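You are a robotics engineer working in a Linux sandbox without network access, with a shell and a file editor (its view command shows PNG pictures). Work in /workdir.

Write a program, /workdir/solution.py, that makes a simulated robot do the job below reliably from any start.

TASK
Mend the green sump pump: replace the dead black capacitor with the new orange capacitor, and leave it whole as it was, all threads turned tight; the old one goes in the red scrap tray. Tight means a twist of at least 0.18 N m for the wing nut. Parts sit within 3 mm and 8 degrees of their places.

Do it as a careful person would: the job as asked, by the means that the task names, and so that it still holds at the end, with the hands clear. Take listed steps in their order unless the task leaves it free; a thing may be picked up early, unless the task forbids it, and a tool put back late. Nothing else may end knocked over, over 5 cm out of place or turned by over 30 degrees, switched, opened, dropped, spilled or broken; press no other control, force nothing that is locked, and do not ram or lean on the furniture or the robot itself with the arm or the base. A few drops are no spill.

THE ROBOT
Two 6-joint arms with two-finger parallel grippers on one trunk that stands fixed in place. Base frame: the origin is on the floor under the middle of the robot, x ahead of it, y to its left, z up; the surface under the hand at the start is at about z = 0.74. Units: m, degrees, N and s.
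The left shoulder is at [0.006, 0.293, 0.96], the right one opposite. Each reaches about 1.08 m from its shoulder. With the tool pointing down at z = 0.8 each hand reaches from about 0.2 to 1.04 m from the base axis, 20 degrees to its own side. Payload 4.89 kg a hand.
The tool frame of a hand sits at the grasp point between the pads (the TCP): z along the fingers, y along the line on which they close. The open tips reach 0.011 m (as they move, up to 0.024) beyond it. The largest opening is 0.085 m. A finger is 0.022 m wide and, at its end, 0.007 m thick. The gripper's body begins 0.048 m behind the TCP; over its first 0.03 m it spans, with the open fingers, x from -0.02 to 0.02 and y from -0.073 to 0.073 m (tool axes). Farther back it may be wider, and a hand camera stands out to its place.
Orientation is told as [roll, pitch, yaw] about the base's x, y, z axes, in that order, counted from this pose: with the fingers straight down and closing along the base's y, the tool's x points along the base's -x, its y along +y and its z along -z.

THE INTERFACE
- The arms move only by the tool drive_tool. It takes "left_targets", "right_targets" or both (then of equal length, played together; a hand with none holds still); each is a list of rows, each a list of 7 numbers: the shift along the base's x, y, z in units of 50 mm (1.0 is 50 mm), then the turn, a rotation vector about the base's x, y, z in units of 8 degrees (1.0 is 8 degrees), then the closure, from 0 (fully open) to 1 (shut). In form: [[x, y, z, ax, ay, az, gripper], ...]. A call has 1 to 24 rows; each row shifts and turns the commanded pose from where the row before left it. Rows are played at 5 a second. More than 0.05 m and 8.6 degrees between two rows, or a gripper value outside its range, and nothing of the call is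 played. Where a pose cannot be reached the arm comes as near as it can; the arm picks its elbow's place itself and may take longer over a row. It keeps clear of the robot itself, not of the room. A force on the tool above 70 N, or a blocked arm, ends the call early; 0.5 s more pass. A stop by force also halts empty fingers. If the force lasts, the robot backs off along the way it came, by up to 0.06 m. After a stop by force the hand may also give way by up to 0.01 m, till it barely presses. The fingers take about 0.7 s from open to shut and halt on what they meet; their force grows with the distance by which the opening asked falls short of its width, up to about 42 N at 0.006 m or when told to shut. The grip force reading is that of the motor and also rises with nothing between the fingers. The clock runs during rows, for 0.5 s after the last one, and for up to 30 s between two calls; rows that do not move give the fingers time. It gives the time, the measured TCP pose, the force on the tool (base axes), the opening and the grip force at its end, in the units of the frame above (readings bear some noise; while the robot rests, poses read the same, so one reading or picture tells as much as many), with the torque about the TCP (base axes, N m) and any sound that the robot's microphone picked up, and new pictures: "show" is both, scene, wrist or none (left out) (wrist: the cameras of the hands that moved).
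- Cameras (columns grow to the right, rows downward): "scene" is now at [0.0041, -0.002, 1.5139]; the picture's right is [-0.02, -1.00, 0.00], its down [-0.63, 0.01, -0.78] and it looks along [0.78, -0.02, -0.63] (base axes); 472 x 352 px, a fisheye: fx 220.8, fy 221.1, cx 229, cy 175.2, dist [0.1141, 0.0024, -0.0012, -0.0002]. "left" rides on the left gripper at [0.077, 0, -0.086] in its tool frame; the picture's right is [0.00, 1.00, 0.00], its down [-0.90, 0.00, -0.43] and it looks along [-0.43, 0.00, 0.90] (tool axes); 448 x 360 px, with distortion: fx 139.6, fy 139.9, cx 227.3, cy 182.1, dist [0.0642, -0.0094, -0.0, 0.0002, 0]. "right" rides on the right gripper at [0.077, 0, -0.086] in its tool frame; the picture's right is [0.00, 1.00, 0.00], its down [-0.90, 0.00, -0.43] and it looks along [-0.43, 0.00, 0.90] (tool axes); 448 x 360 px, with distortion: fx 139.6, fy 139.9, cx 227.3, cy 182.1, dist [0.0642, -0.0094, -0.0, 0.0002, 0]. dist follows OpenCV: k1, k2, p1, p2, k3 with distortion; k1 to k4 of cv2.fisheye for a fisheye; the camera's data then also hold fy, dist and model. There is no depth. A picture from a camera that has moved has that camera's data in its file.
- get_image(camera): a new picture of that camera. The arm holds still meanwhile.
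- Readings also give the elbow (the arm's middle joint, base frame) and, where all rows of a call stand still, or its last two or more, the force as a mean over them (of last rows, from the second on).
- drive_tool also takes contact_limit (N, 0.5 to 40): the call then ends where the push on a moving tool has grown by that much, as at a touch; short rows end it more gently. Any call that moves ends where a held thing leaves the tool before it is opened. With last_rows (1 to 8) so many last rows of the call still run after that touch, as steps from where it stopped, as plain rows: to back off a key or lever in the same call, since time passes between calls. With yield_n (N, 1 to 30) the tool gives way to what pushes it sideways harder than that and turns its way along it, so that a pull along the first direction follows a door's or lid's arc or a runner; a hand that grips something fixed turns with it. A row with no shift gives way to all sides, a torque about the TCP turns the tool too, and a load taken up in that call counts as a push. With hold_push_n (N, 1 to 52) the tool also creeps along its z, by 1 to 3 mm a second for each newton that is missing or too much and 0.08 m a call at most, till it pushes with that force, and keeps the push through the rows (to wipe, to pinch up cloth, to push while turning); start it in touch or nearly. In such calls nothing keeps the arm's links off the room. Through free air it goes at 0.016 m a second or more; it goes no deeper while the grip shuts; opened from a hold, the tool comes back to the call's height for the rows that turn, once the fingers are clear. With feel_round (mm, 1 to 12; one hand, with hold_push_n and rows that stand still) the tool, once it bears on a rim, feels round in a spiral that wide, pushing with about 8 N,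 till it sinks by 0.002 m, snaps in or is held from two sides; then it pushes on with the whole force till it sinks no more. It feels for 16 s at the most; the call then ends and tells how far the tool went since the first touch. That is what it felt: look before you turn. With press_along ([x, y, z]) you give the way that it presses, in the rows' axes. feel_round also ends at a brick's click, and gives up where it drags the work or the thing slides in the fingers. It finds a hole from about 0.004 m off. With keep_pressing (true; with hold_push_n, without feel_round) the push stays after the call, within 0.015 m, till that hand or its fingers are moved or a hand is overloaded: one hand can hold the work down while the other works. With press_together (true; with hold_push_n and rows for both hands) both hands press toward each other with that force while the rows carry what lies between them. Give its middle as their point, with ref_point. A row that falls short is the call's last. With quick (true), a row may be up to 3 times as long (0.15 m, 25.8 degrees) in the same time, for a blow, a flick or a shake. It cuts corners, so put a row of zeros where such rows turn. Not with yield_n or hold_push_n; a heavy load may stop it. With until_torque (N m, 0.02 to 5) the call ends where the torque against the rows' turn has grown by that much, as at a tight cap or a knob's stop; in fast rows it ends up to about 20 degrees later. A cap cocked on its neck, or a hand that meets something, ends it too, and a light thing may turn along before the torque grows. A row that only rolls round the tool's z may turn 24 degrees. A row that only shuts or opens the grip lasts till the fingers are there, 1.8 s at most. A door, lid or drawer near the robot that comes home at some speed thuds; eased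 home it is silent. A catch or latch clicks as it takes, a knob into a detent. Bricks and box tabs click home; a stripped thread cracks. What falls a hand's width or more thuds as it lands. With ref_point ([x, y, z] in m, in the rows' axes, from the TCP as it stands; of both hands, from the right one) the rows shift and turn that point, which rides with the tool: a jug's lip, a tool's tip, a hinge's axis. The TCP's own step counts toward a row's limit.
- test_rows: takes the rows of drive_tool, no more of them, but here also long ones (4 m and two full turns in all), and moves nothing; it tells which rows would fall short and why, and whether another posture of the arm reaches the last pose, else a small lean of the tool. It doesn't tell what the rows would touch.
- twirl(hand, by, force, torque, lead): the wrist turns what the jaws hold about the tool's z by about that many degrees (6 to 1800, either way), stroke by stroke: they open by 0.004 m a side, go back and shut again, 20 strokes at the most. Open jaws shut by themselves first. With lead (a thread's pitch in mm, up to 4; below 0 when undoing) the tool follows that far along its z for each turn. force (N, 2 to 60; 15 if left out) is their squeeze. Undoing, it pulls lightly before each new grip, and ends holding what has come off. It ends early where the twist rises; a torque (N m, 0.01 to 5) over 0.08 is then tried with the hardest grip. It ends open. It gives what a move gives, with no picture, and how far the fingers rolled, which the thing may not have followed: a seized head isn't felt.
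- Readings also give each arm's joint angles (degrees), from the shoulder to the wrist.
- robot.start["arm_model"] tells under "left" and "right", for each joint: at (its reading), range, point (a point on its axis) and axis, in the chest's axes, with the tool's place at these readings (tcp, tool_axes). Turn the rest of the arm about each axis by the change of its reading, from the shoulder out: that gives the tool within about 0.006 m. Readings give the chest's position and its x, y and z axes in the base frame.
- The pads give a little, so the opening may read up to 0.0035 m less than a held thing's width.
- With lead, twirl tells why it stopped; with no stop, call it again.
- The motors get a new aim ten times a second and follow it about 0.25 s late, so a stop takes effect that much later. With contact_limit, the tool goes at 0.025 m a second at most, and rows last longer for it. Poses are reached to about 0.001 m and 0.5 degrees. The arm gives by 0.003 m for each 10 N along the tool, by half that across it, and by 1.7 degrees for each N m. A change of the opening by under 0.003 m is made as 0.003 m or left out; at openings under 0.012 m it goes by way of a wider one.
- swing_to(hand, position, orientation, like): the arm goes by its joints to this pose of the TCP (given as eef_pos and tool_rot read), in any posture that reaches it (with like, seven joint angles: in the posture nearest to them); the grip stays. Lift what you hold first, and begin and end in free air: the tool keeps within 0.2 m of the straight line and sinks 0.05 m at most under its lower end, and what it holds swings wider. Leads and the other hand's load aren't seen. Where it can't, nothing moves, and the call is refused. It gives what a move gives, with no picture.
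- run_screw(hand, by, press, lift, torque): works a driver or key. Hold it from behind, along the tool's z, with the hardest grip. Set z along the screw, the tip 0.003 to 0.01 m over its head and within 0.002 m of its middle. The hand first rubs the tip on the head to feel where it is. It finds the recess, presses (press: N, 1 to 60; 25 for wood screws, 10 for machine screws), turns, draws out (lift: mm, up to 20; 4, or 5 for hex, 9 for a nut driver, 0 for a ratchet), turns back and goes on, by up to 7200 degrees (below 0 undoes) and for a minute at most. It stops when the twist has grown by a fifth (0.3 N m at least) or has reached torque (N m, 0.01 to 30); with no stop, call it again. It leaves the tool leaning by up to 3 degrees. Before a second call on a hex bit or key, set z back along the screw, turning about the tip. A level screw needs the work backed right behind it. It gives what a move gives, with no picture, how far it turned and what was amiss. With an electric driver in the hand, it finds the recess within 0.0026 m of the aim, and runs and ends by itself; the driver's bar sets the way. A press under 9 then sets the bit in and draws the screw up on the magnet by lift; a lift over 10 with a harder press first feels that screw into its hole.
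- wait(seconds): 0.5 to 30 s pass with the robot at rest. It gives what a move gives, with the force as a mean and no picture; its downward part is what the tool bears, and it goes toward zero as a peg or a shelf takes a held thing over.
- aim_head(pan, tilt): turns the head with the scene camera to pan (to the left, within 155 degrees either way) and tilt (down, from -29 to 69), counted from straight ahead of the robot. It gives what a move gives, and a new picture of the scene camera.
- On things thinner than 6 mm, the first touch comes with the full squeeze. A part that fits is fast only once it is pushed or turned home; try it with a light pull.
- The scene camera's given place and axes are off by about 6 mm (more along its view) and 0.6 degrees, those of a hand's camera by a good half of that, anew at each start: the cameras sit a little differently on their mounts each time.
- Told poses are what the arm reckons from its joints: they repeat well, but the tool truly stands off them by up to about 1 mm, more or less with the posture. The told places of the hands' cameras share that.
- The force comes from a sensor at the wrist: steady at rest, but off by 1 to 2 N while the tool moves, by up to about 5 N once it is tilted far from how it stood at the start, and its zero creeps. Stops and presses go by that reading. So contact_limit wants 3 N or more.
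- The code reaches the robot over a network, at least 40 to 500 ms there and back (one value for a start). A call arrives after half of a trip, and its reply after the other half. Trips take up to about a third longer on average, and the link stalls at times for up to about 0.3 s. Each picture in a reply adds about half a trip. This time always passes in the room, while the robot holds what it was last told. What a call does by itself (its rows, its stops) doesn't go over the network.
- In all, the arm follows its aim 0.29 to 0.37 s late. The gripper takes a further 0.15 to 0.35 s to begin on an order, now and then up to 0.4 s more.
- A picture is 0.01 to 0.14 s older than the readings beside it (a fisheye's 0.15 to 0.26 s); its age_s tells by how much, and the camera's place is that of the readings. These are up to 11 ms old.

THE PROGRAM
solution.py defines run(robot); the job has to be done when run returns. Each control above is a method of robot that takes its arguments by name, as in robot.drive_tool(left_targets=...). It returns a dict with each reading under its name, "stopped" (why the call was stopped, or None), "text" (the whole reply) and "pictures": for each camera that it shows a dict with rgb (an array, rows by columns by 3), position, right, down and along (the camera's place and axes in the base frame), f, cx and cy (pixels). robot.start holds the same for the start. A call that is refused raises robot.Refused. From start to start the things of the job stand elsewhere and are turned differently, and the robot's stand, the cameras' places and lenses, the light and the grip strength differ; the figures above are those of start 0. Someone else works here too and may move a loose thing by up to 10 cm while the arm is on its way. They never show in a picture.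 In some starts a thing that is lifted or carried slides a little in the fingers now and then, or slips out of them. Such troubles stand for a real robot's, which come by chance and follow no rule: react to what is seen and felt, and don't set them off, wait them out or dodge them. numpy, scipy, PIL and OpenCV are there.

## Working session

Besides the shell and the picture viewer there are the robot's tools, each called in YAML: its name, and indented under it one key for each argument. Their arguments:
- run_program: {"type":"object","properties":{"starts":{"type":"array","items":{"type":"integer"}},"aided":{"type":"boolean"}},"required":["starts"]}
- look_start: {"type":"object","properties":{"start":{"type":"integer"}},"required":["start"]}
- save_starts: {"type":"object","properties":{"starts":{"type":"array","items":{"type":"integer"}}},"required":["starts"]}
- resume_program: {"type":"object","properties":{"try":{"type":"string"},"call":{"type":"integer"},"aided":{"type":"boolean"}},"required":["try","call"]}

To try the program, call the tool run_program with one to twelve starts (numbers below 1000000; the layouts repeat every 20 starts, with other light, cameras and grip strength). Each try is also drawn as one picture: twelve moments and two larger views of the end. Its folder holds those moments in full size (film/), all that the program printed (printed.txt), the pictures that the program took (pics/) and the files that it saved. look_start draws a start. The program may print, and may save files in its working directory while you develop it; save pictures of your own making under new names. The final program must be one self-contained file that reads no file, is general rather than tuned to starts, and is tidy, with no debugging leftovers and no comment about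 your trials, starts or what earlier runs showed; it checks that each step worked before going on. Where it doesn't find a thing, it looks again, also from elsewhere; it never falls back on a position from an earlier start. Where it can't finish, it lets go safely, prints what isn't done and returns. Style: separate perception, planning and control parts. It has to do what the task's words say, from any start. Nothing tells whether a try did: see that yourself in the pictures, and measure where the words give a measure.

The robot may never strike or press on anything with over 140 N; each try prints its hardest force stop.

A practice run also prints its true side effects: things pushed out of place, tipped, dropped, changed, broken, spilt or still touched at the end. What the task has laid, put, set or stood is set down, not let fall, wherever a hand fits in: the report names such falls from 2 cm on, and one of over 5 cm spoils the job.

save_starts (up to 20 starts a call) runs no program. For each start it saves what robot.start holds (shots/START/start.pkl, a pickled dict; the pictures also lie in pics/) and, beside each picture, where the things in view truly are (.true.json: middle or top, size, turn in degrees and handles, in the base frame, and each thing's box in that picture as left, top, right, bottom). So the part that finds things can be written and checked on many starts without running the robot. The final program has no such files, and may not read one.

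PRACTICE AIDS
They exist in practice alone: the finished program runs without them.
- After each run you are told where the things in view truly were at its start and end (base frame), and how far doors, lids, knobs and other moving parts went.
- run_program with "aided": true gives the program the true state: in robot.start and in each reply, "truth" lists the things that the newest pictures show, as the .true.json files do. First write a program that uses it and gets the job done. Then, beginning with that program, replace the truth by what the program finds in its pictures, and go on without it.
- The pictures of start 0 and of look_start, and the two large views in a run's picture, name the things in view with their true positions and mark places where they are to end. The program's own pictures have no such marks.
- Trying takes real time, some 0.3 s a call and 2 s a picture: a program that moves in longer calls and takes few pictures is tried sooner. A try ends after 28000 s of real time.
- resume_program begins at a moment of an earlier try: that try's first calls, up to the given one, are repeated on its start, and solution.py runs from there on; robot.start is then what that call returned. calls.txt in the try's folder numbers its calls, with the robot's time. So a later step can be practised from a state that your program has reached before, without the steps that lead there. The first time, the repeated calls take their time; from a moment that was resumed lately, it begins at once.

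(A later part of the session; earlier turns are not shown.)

run_program:
  starts: [290,291,292,293,294,295,296,297,298,299]

```text
start 290: the program ran to its end; ended at 1010 s after 366 calls; force stops 0; side effects: none; picture: runs/077_start290/film.png
truly, at the start (base frame, m): new orange capacitor middle [0.832, -0.022, 0.767], turned 156.0 degrees; sump pump cover middle [0.657, -0.03, 0.918], turned -90.0 degrees; wing nut middle [0.611, 0.029, 0.93], turned -90.0 degrees; wing nut middle [0.611, -0.089, 0.93], turned -90.0 degrees; red scrap tray top [0.686, 0.174, 0.744], turned -66.0 degrees
truly, at the end (base frame, m): sump pump cover middle [0.656, -0.031, 0.918], turned -90.0 degrees; wing nut middle [0.611, 0.029, 0.93], turned 23.0 degrees; wing nut middle [0.611, -0.089, 0.93], turned -64.0 degrees; dead black capacitor middle [0.684, 0.174, 0.771], turned -39.0 degrees; red scrap tray top [0.686, 0.174, 0.744], turned -66.0 degrees
Wing nut 1 is tight at 0.33 N m.
Wing nut 2 is tight at 0.33 N m.
Wing nut 3 is tight at 0.52 N m.
The pump is mended.

start 291: the program ran to its end; ended at 993 s after 365 calls; force stops 0; side effects: none; picture: runs/077_start291/film.png
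truly, at the start (base frame, m): new orange capacitor middle [0.739, -0.133, 0.767], turned -141.0 degrees; sump pump cover middle [0.657, 0.02, 0.918], turned -90.0 degrees; wing nut middle [0.713, 0.02, 0.93], turned -90.0 degrees; wing nut middle [0.611, 0.079, 0.93], turned -90.0 degrees; wing nut middle [0.611, -0.039, 0.93], turned -90.0 degrees; red scrap tray top [0.733, 0.256, 0.744], turned -119.0 degrees
truly, at the end (base frame, m): sump pump cover middle [0.657, 0.019, 0.918], turned -90.0 degrees; wing nut middle [0.611, 0.079, 0.93], turned 4.0 degrees; wing nut middle [0.611, -0.039, 0.93], turned -87.0 degrees; dead black capacitor middle [0.735, 0.257, 0.771], turned -135.0 degrees; red scrap tray top [0.733, 0.256, 0.744], turned -119.0 degrees
Wing nut 1 is tight at 0.49 N m.
Wing nut 2 is tight at 0.55 N m.
Wing nut 3 is tight at 0.42 N m.
The pump is mended.

start 292: the program ran to its end; ended at 1037 s after 373 calls; force stops 0; side effects: none; picture: runs/077_start292/film.png
truly, at the start (base frame, m): new orange capacitor middle [0.864, -0.07, 0.767], turned 19.0 degrees; sump pump cover middle [0.707, -0.08, 0.918], turned -90.0 degrees; wing nut middle [0.763, -0.08, 0.93], turned -90.0 degrees; wing nut middle [0.661, -0.021, 0.93], turned -90.0 degrees; wing nut middle [0.661, -0.139, 0.93], turned -90.0 degrees; red scrap tray top [0.61, 0.089, 0.744], turned -89.0 degrees; red scrap tray middle [0.61, 0.089, 0.755], turned -89.0 degrees; casing tube middle [0.705, 0.33, 0.809], turned -90.0 degrees; green sump pump middle [0.703, -0.092, 0.836], turned -90.0 degrees
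truly, at the end (base frame, m): sump pump cover middle [0.707, -0.081, 0.918], turned -90.0 degrees; wing nut middle [0.661, -0.021, 0.93], turned 12.0 degrees; dead black capacitor middle [0.609, 0.089, 0.771], turned -90.0 degrees; red scrap tray top [0.61, 0.089, 0.744], turned -89.0 degrees
Trouble: the wing nut left the fingers.
Trouble: the cover left the fingers.
Wing nut 1 is tight at 0.40 N m.
Wing nut 2 is tight at 0.55 N m.
Wing nut 3 is tight at 0.41 N m.
The pump is mended.

start 293: the program ran to its end; ended at 979 s after 360 calls; force stops 0; side effects: none; picture: runs/077_start293/film.png
truly, at the start (base frame, m): new orange capacitor middle [0.828, -0.053, 0.767], turned 32.0 degrees; sump pump cover middle [0.707, -0.13, 0.918], turned -90.0 degrees; wing nut middle [0.763, -0.13, 0.93], turned -90.0 degrees; wing nut middle [0.661, -0.071, 0.93], turned -90.0 degrees; wing nut middle [0.661, -0.189, 0.93], turned -90.0 degrees; red scrap tray top [0.593, 0.101, 0.744], turned -110.0 degrees; green sump pump middle [0.703, -0.142, 0.836], turned -90.0 degrees; casing tube middle [0.705, 0.28, 0.809], turned -90.0 degrees
truly, at the end (base frame, m): sump pump cover middle [0.706, -0.131, 0.918], turned -90.0 degrees; dead black capacitor middle [0.592, 0.103, 0.771], turned -90.0 degrees; red scrap tray top [0.593, 0.101, 0.744], turned -110.0 degrees
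Wing nut 1 is tight at 0.43 N m.
Wing nut 2 is tight at 0.42 N m.
Wing nut 3 is tight at 0.38 N m.
The pump is mended.

start 294: the program ran to its end; ended at 1035 s after 402 calls; force stops 0; side effects: none; picture: runs/077_start294/film.png
truly, at the start (base frame, m): new orange capacitor middle [0.651, -0.226, 0.767], turned 28.0 degrees; sump pump cover middle [0.757, -0.03, 0.918], turned -90.0 degrees; wing nut middle [0.711, 0.029, 0.93], turned -90.0 degrees; wing nut middle [0.711, -0.089, 0.93], turned -90.0 degrees; red scrap tray top [0.618, 0.179, 0.744], turned -80.0 degrees; red scrap tray middle [0.618, 0.179, 0.755], turned -80.0 degrees; casing tube middle [0.755, 0.38, 0.809], turned -90.0 degrees
truly, at the end (base frame, m): sump pump cover middle [0.758, -0.03, 0.918], turned -90.0 degrees; dead black capacitor middle [0.619, 0.179, 0.771], turned -90.0 degrees; red scrap tray top [0.618, 0.179, 0.744], turned -80.0 degrees
Trouble: the wing nut left the fingers.
Wing nut 1 is tight at 0.44 N m.
Wing nut 2 is tight at 0.47 N m.
Wing nut 3 is tight at 0.39 N m.
The pump is mended.

start 295: the program ran to its end; ended at 1104 s after 414 calls; force stops 0; side effects: none; picture: runs/077_start295/film.png
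truly, at the start (base frame, m): new orange capacitor middle [0.594, -0.104, 0.767], turned -101.0 degrees; sump pump cover middle [0.707, 0.02, 0.918], turned -90.0 degrees; wing nut middle [0.763, 0.02, 0.93], turned -90.0 degrees; wing nut middle [0.661, 0.079, 0.93], turned -90.0 degrees; wing nut middle [0.661, -0.039, 0.93], turned -90.0 degrees; red scrap tray top [0.575, 0.202, 0.744], turned -96.0 degrees
truly, at the end (base frame, m): sump pump cover middle [0.708, 0.02, 0.918], turned -90.0 degrees; wing nut middle [0.661, 0.079, 0.93], turned 153.0 degrees; dead black capacitor middle [0.575, 0.202, 0.771], turned -90.0 degrees; red scrap tray top [0.575, 0.202, 0.744], turned -96.0 degrees
Trouble: the wing nut left the fingers.
Wing nut 1 is tight at 0.37 N m.
Wing nut 2 is tight at 0.40 N m.
Wing nut 3 is tight at 0.39 N m.
The pump is mended.

start 296: the program ran to its end; ended at 1039 s after 374 calls; force stops 0; side effects: none; picture: runs/077_start296/film.png
truly, at the start (base frame, m): new orange capacitor middle [0.648, -0.127, 0.767], turned 95.0 degrees; sump pump cover middle [0.757, 0.02, 0.918], turned -90.0 degrees; wing nut middle [0.813, 0.02, 0.93], turned -90.0 degrees; wing nut middle [0.711, 0.079, 0.93], turned -90.0 degrees; wing nut middle [0.711, -0.039, 0.93], turned -90.0 degrees; red scrap tray top [0.652, 0.214, 0.744], turned -83.0 degrees
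truly, at the end (base frame, m): sump pump cover middle [0.757, 0.019, 0.918], turned -90.0 degrees; dead black capacitor middle [0.653, 0.212, 0.771], turned -90.0 degrees; red scrap tray top [0.652, 0.214, 0.744], turned -83.0 degrees
Wing nut 1 is tight at 0.31 N m.
Wing nut 2 is tight at 0.43 N m.
Wing nut 3 is tight at 0.43 N m.
The pump is mended.

start 297: the program ran to its end; ended at 1012 s after 374 calls; force stops 0; side effects: none; picture: runs/077_start297/film.png
truly, at the start (base frame, m): new orange capacitor middle [0.799, 0.149, 0.767], turned -161.0 degrees; sump pump cover middle [0.757, 0.02, 0.918], turned -90.0 degrees; wing nut middle [0.813, 0.02, 0.93], turned -90.0 degrees; wing nut middle [0.711, -0.039, 0.93], turned -90.0 degrees; red scrap tray top [0.747, 0.266, 0.744], turned -120.0 degrees
truly, at the end (base frame, m): sump pump cover middle [0.758, 0.019, 0.918], turned -90.0 degrees; wing nut middle [0.711, 0.079, 0.93], turned 9.0 degrees; dead black capacitor middle [0.748, 0.265, 0.771], turned -135.0 degrees; red scrap tray top [0.747, 0.266, 0.744], turned -120.0 degrees
Wing nut 1 is tight at 0.31 N m.
Wing nut 2 is tight at 0.46 N m.
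Wing nut 3 is tight at 0.34 N m.
The pump is mended.

start 298: the program ran to its end; ended at 1071 s after 390 calls; force stops 0; side effects: none; picture: runs/077_start298/film.png
truly, at the start (base frame, m): new orange capacitor middle [0.63, -0.112, 0.767], turned 58.0 degrees; sump pump cover middle [0.757, -0.03, 0.918], turned -90.0 degrees; wing nut middle [0.813, -0.03, 0.93], turned -90.0 degrees; wing nut middle [0.711, 0.029, 0.93], turned -90.0 degrees; wing nut middle [0.711, -0.089, 0.93], turned -90.0 degrees; red scrap tray top [0.8, 0.155, 0.744], turned -66.0 degrees
truly, at the end (base frame, m): sump pump cover middle [0.757, -0.029, 0.918], turned -90.0 degrees; dead black capacitor middle [0.803, 0.156, 0.771], turned -120.0 degrees; red scrap tray top [0.8, 0.155, 0.744], turned -66.0 degrees
Wing nut 1 is tight at 0.42 N m.
Wing nut 2 is tight at 0.40 N m.
Wing nut 3 is tight at 0.31 N m.
The pump is mended.

start 299: the program ran to its end; ended at 947 s after 357 calls; force stops 0; side effects: none; picture: runs/077_start299/film.png
truly, at the start (base frame, m): new orange capacitor middle [0.492, -0.009, 0.767], turned 99.0 degrees; sump pump cover middle [0.607, -0.08, 0.918], turned -90.0 degrees; wing nut middle [0.663, -0.08, 0.93], turned -90.0 degrees; wing nut middle [0.561, -0.021, 0.93], turned -90.0 degrees; wing nut middle [0.561, -0.139, 0.93], turned -90.0 degrees; red scrap tray top [0.517, 0.131, 0.744], turned -87.0 degrees; red scrap tray middle [0.517, 0.131, 0.755], turned -87.0 degrees; casing tube middle [0.605, 0.33, 0.809], turned -90.0 degrees; green sump pump middle [0.603, -0.092, 0.836], turned -90.0 degrees
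truly, at the end (base frame, m): sump pump cover middle [0.607, -0.081, 0.918], turned -90.0 degrees; wing nut middle [0.561, -0.021, 0.93], turned 16.0 degrees; wing nut middle [0.561, -0.139, 0.93], turned -81.0 degrees; dead black capacitor middle [0.517, 0.133, 0.771], turned -90.0 degrees; red scrap tray top [0.517, 0.131, 0.744], turned -87.0 degrees; casing tube middle [0.605, 0.33, 0.809], turned -90.0 degrees
Wing nut 1 is tight at 0.35 N m.
Wing nut 2 is tight at 0.38 N m.
Wing nut 3 is tight at 0.40 N m.
The pump is mended.
```

```bash
cd /workdir; python3 dev/endcheck.py tmp/end076.png '076*' '077*'; python3 - <<'EOF'
import cv2,glob,numpy as np,json
# last picture of each try (hand over the tray) and last film frame
t=[]
for d in sorted(glob.glob('runs/077*')):
    im=cv2.imread(sorted(glob.glob(d+'/film/*.png'))[-1]); h,w=im.shape[:2]
    im=cv2.resize(im[int(h*.22):int(h*.72),int(w*.25):int(w*.75)],(320,240),interpolation=cv2.INTER_CUBIC); cv2.putText(im,d[-3:],(3,16),0,0.6,(0,255,255),2); t.append(im)
cv2.imwrite('tmp/last077.png',np.vstack([np.hstack(t[:5]),np.hstack(t[5:])]))
EOF
cmp solution.py tmp/final_C.py && cmp solution.py runs/077_start299/solution.py && echo same; cat runs/07[4-7]*/printed.txt | grep Trouble | sort | uniq -c; cat runs/07[4-7]*/printed.txt | grep -o "at [0-9.]* N" | sort | sed -n '1p;$p'; grep -l "left the fingers" runs/07[4-7]*/printed.txt | wc -l
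```

```text
same
      2 Trouble: the cover left the fingers.
      1 Trouble: the cushion cap did not go home.
      1 Trouble: the cushion cap left the fingers.
      1 Trouble: the dead capacitor left the fingers.
      1 Trouble: the fingers did not close on the wing nut.
      6 Trouble: the wing nut left the fingers.
at 0.30 N
at 0.70 N
9
```

View /workdir/tmp/end076.png

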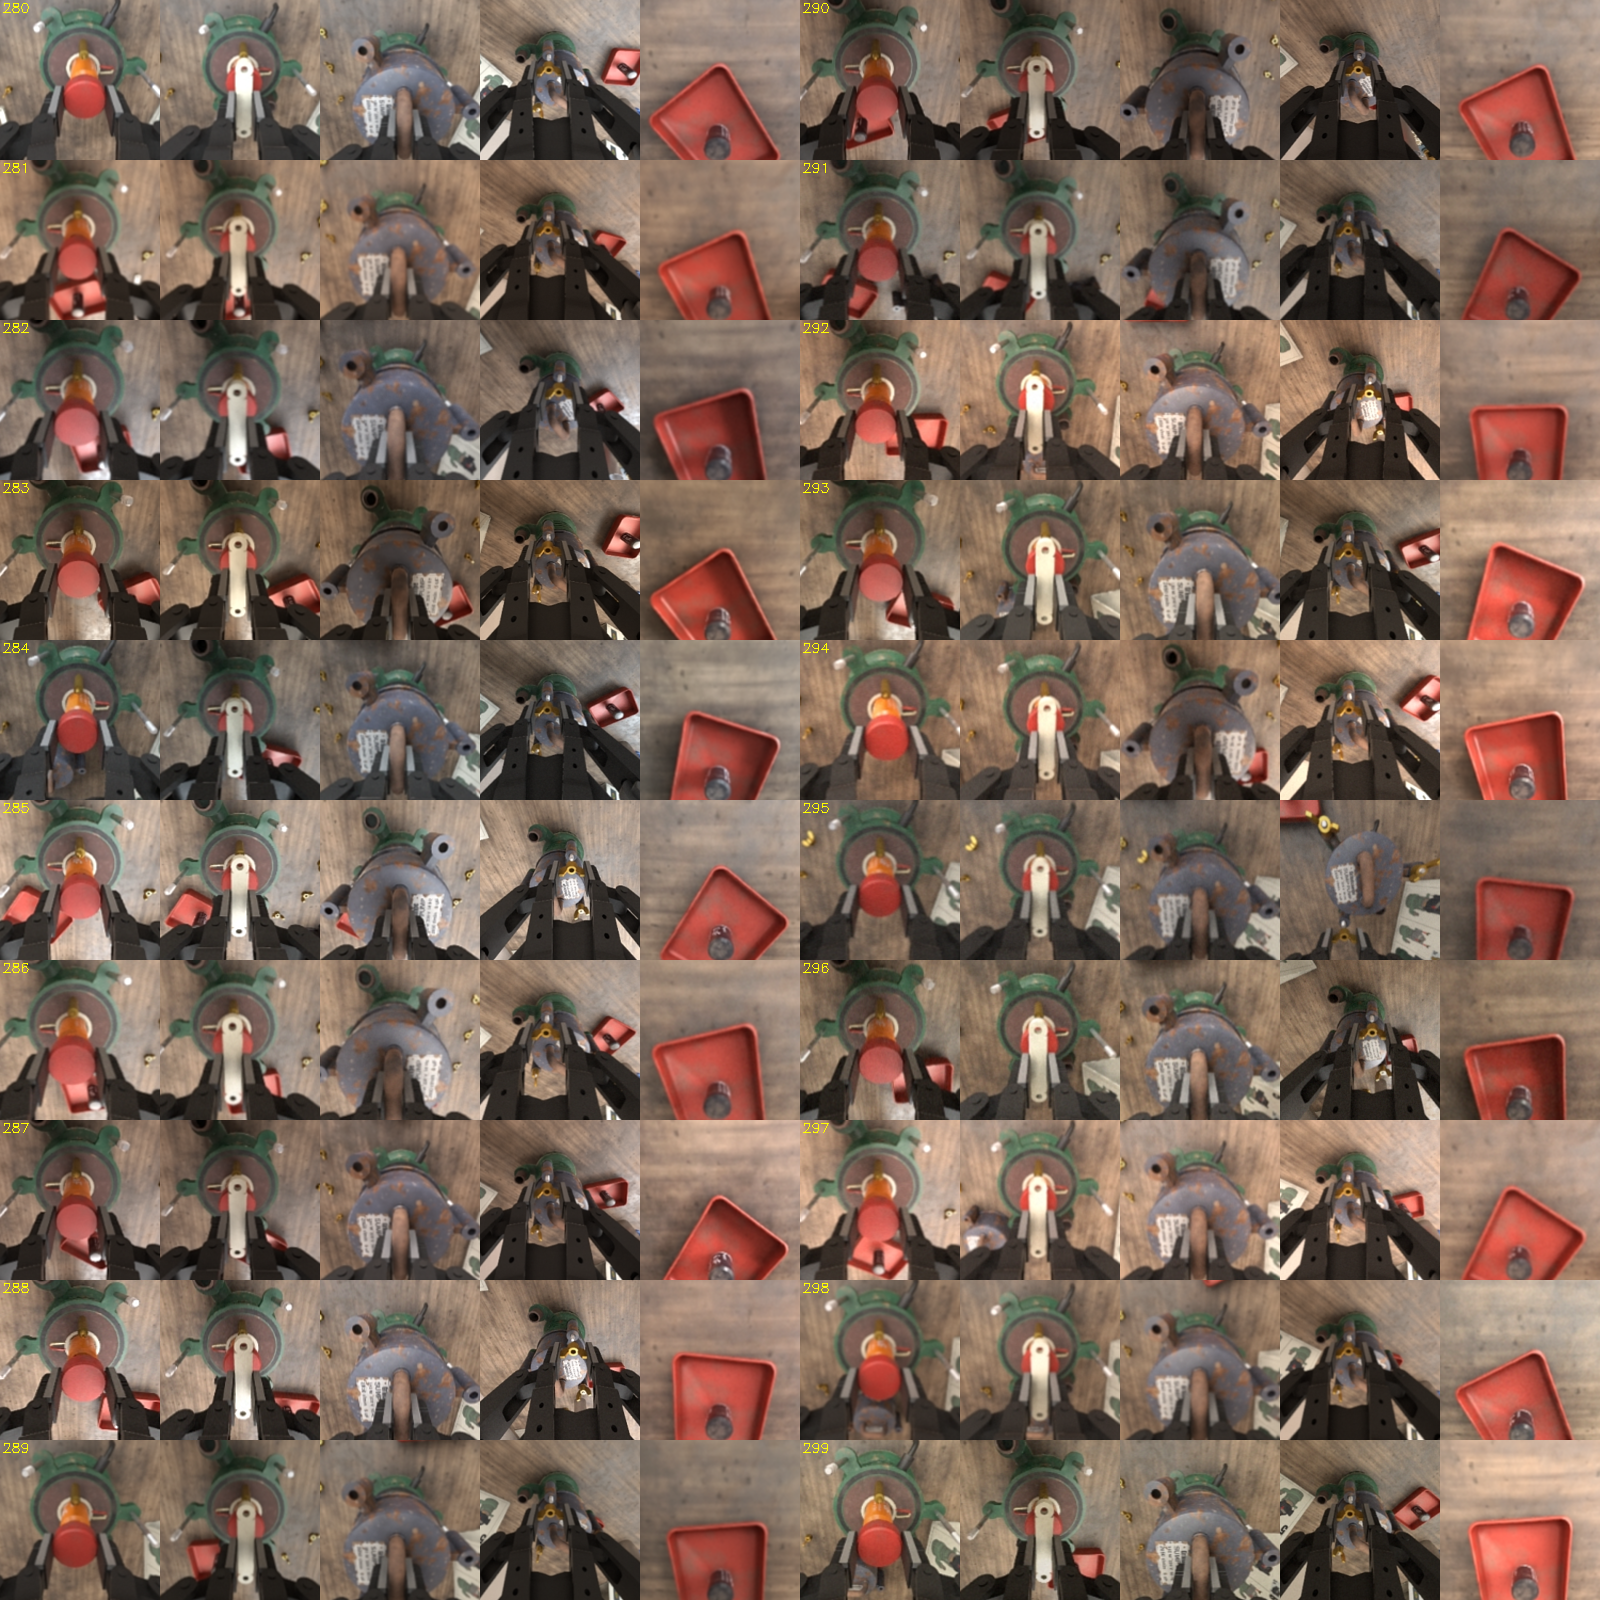

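View /workdir/tmp/last077.png

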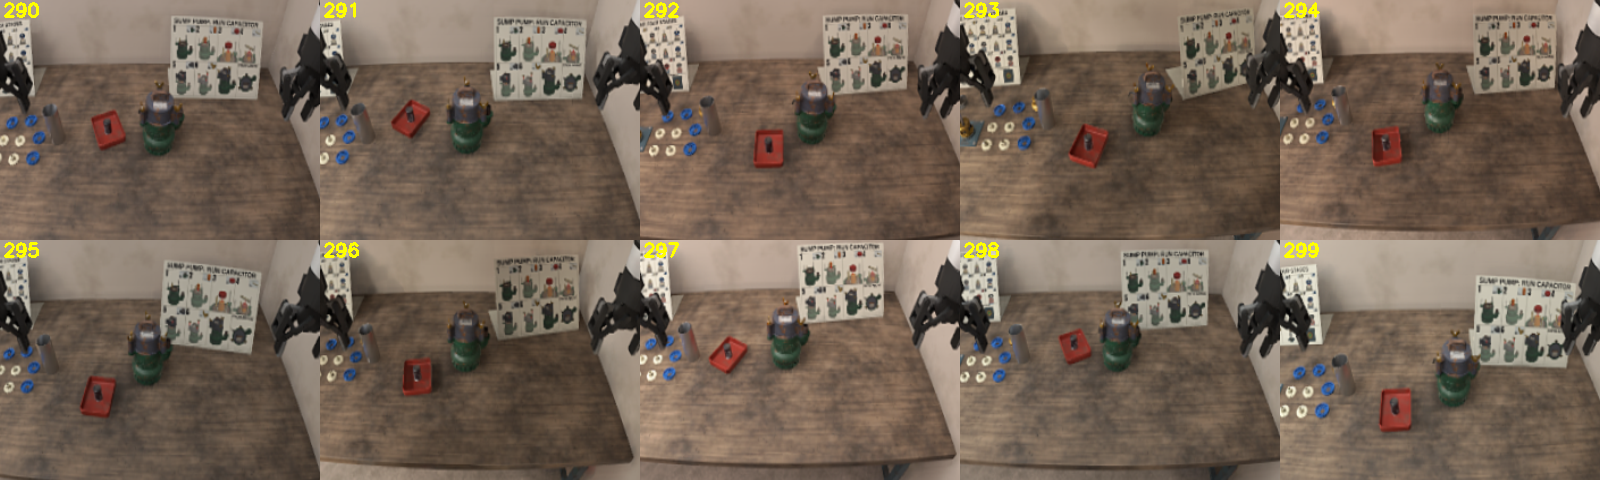

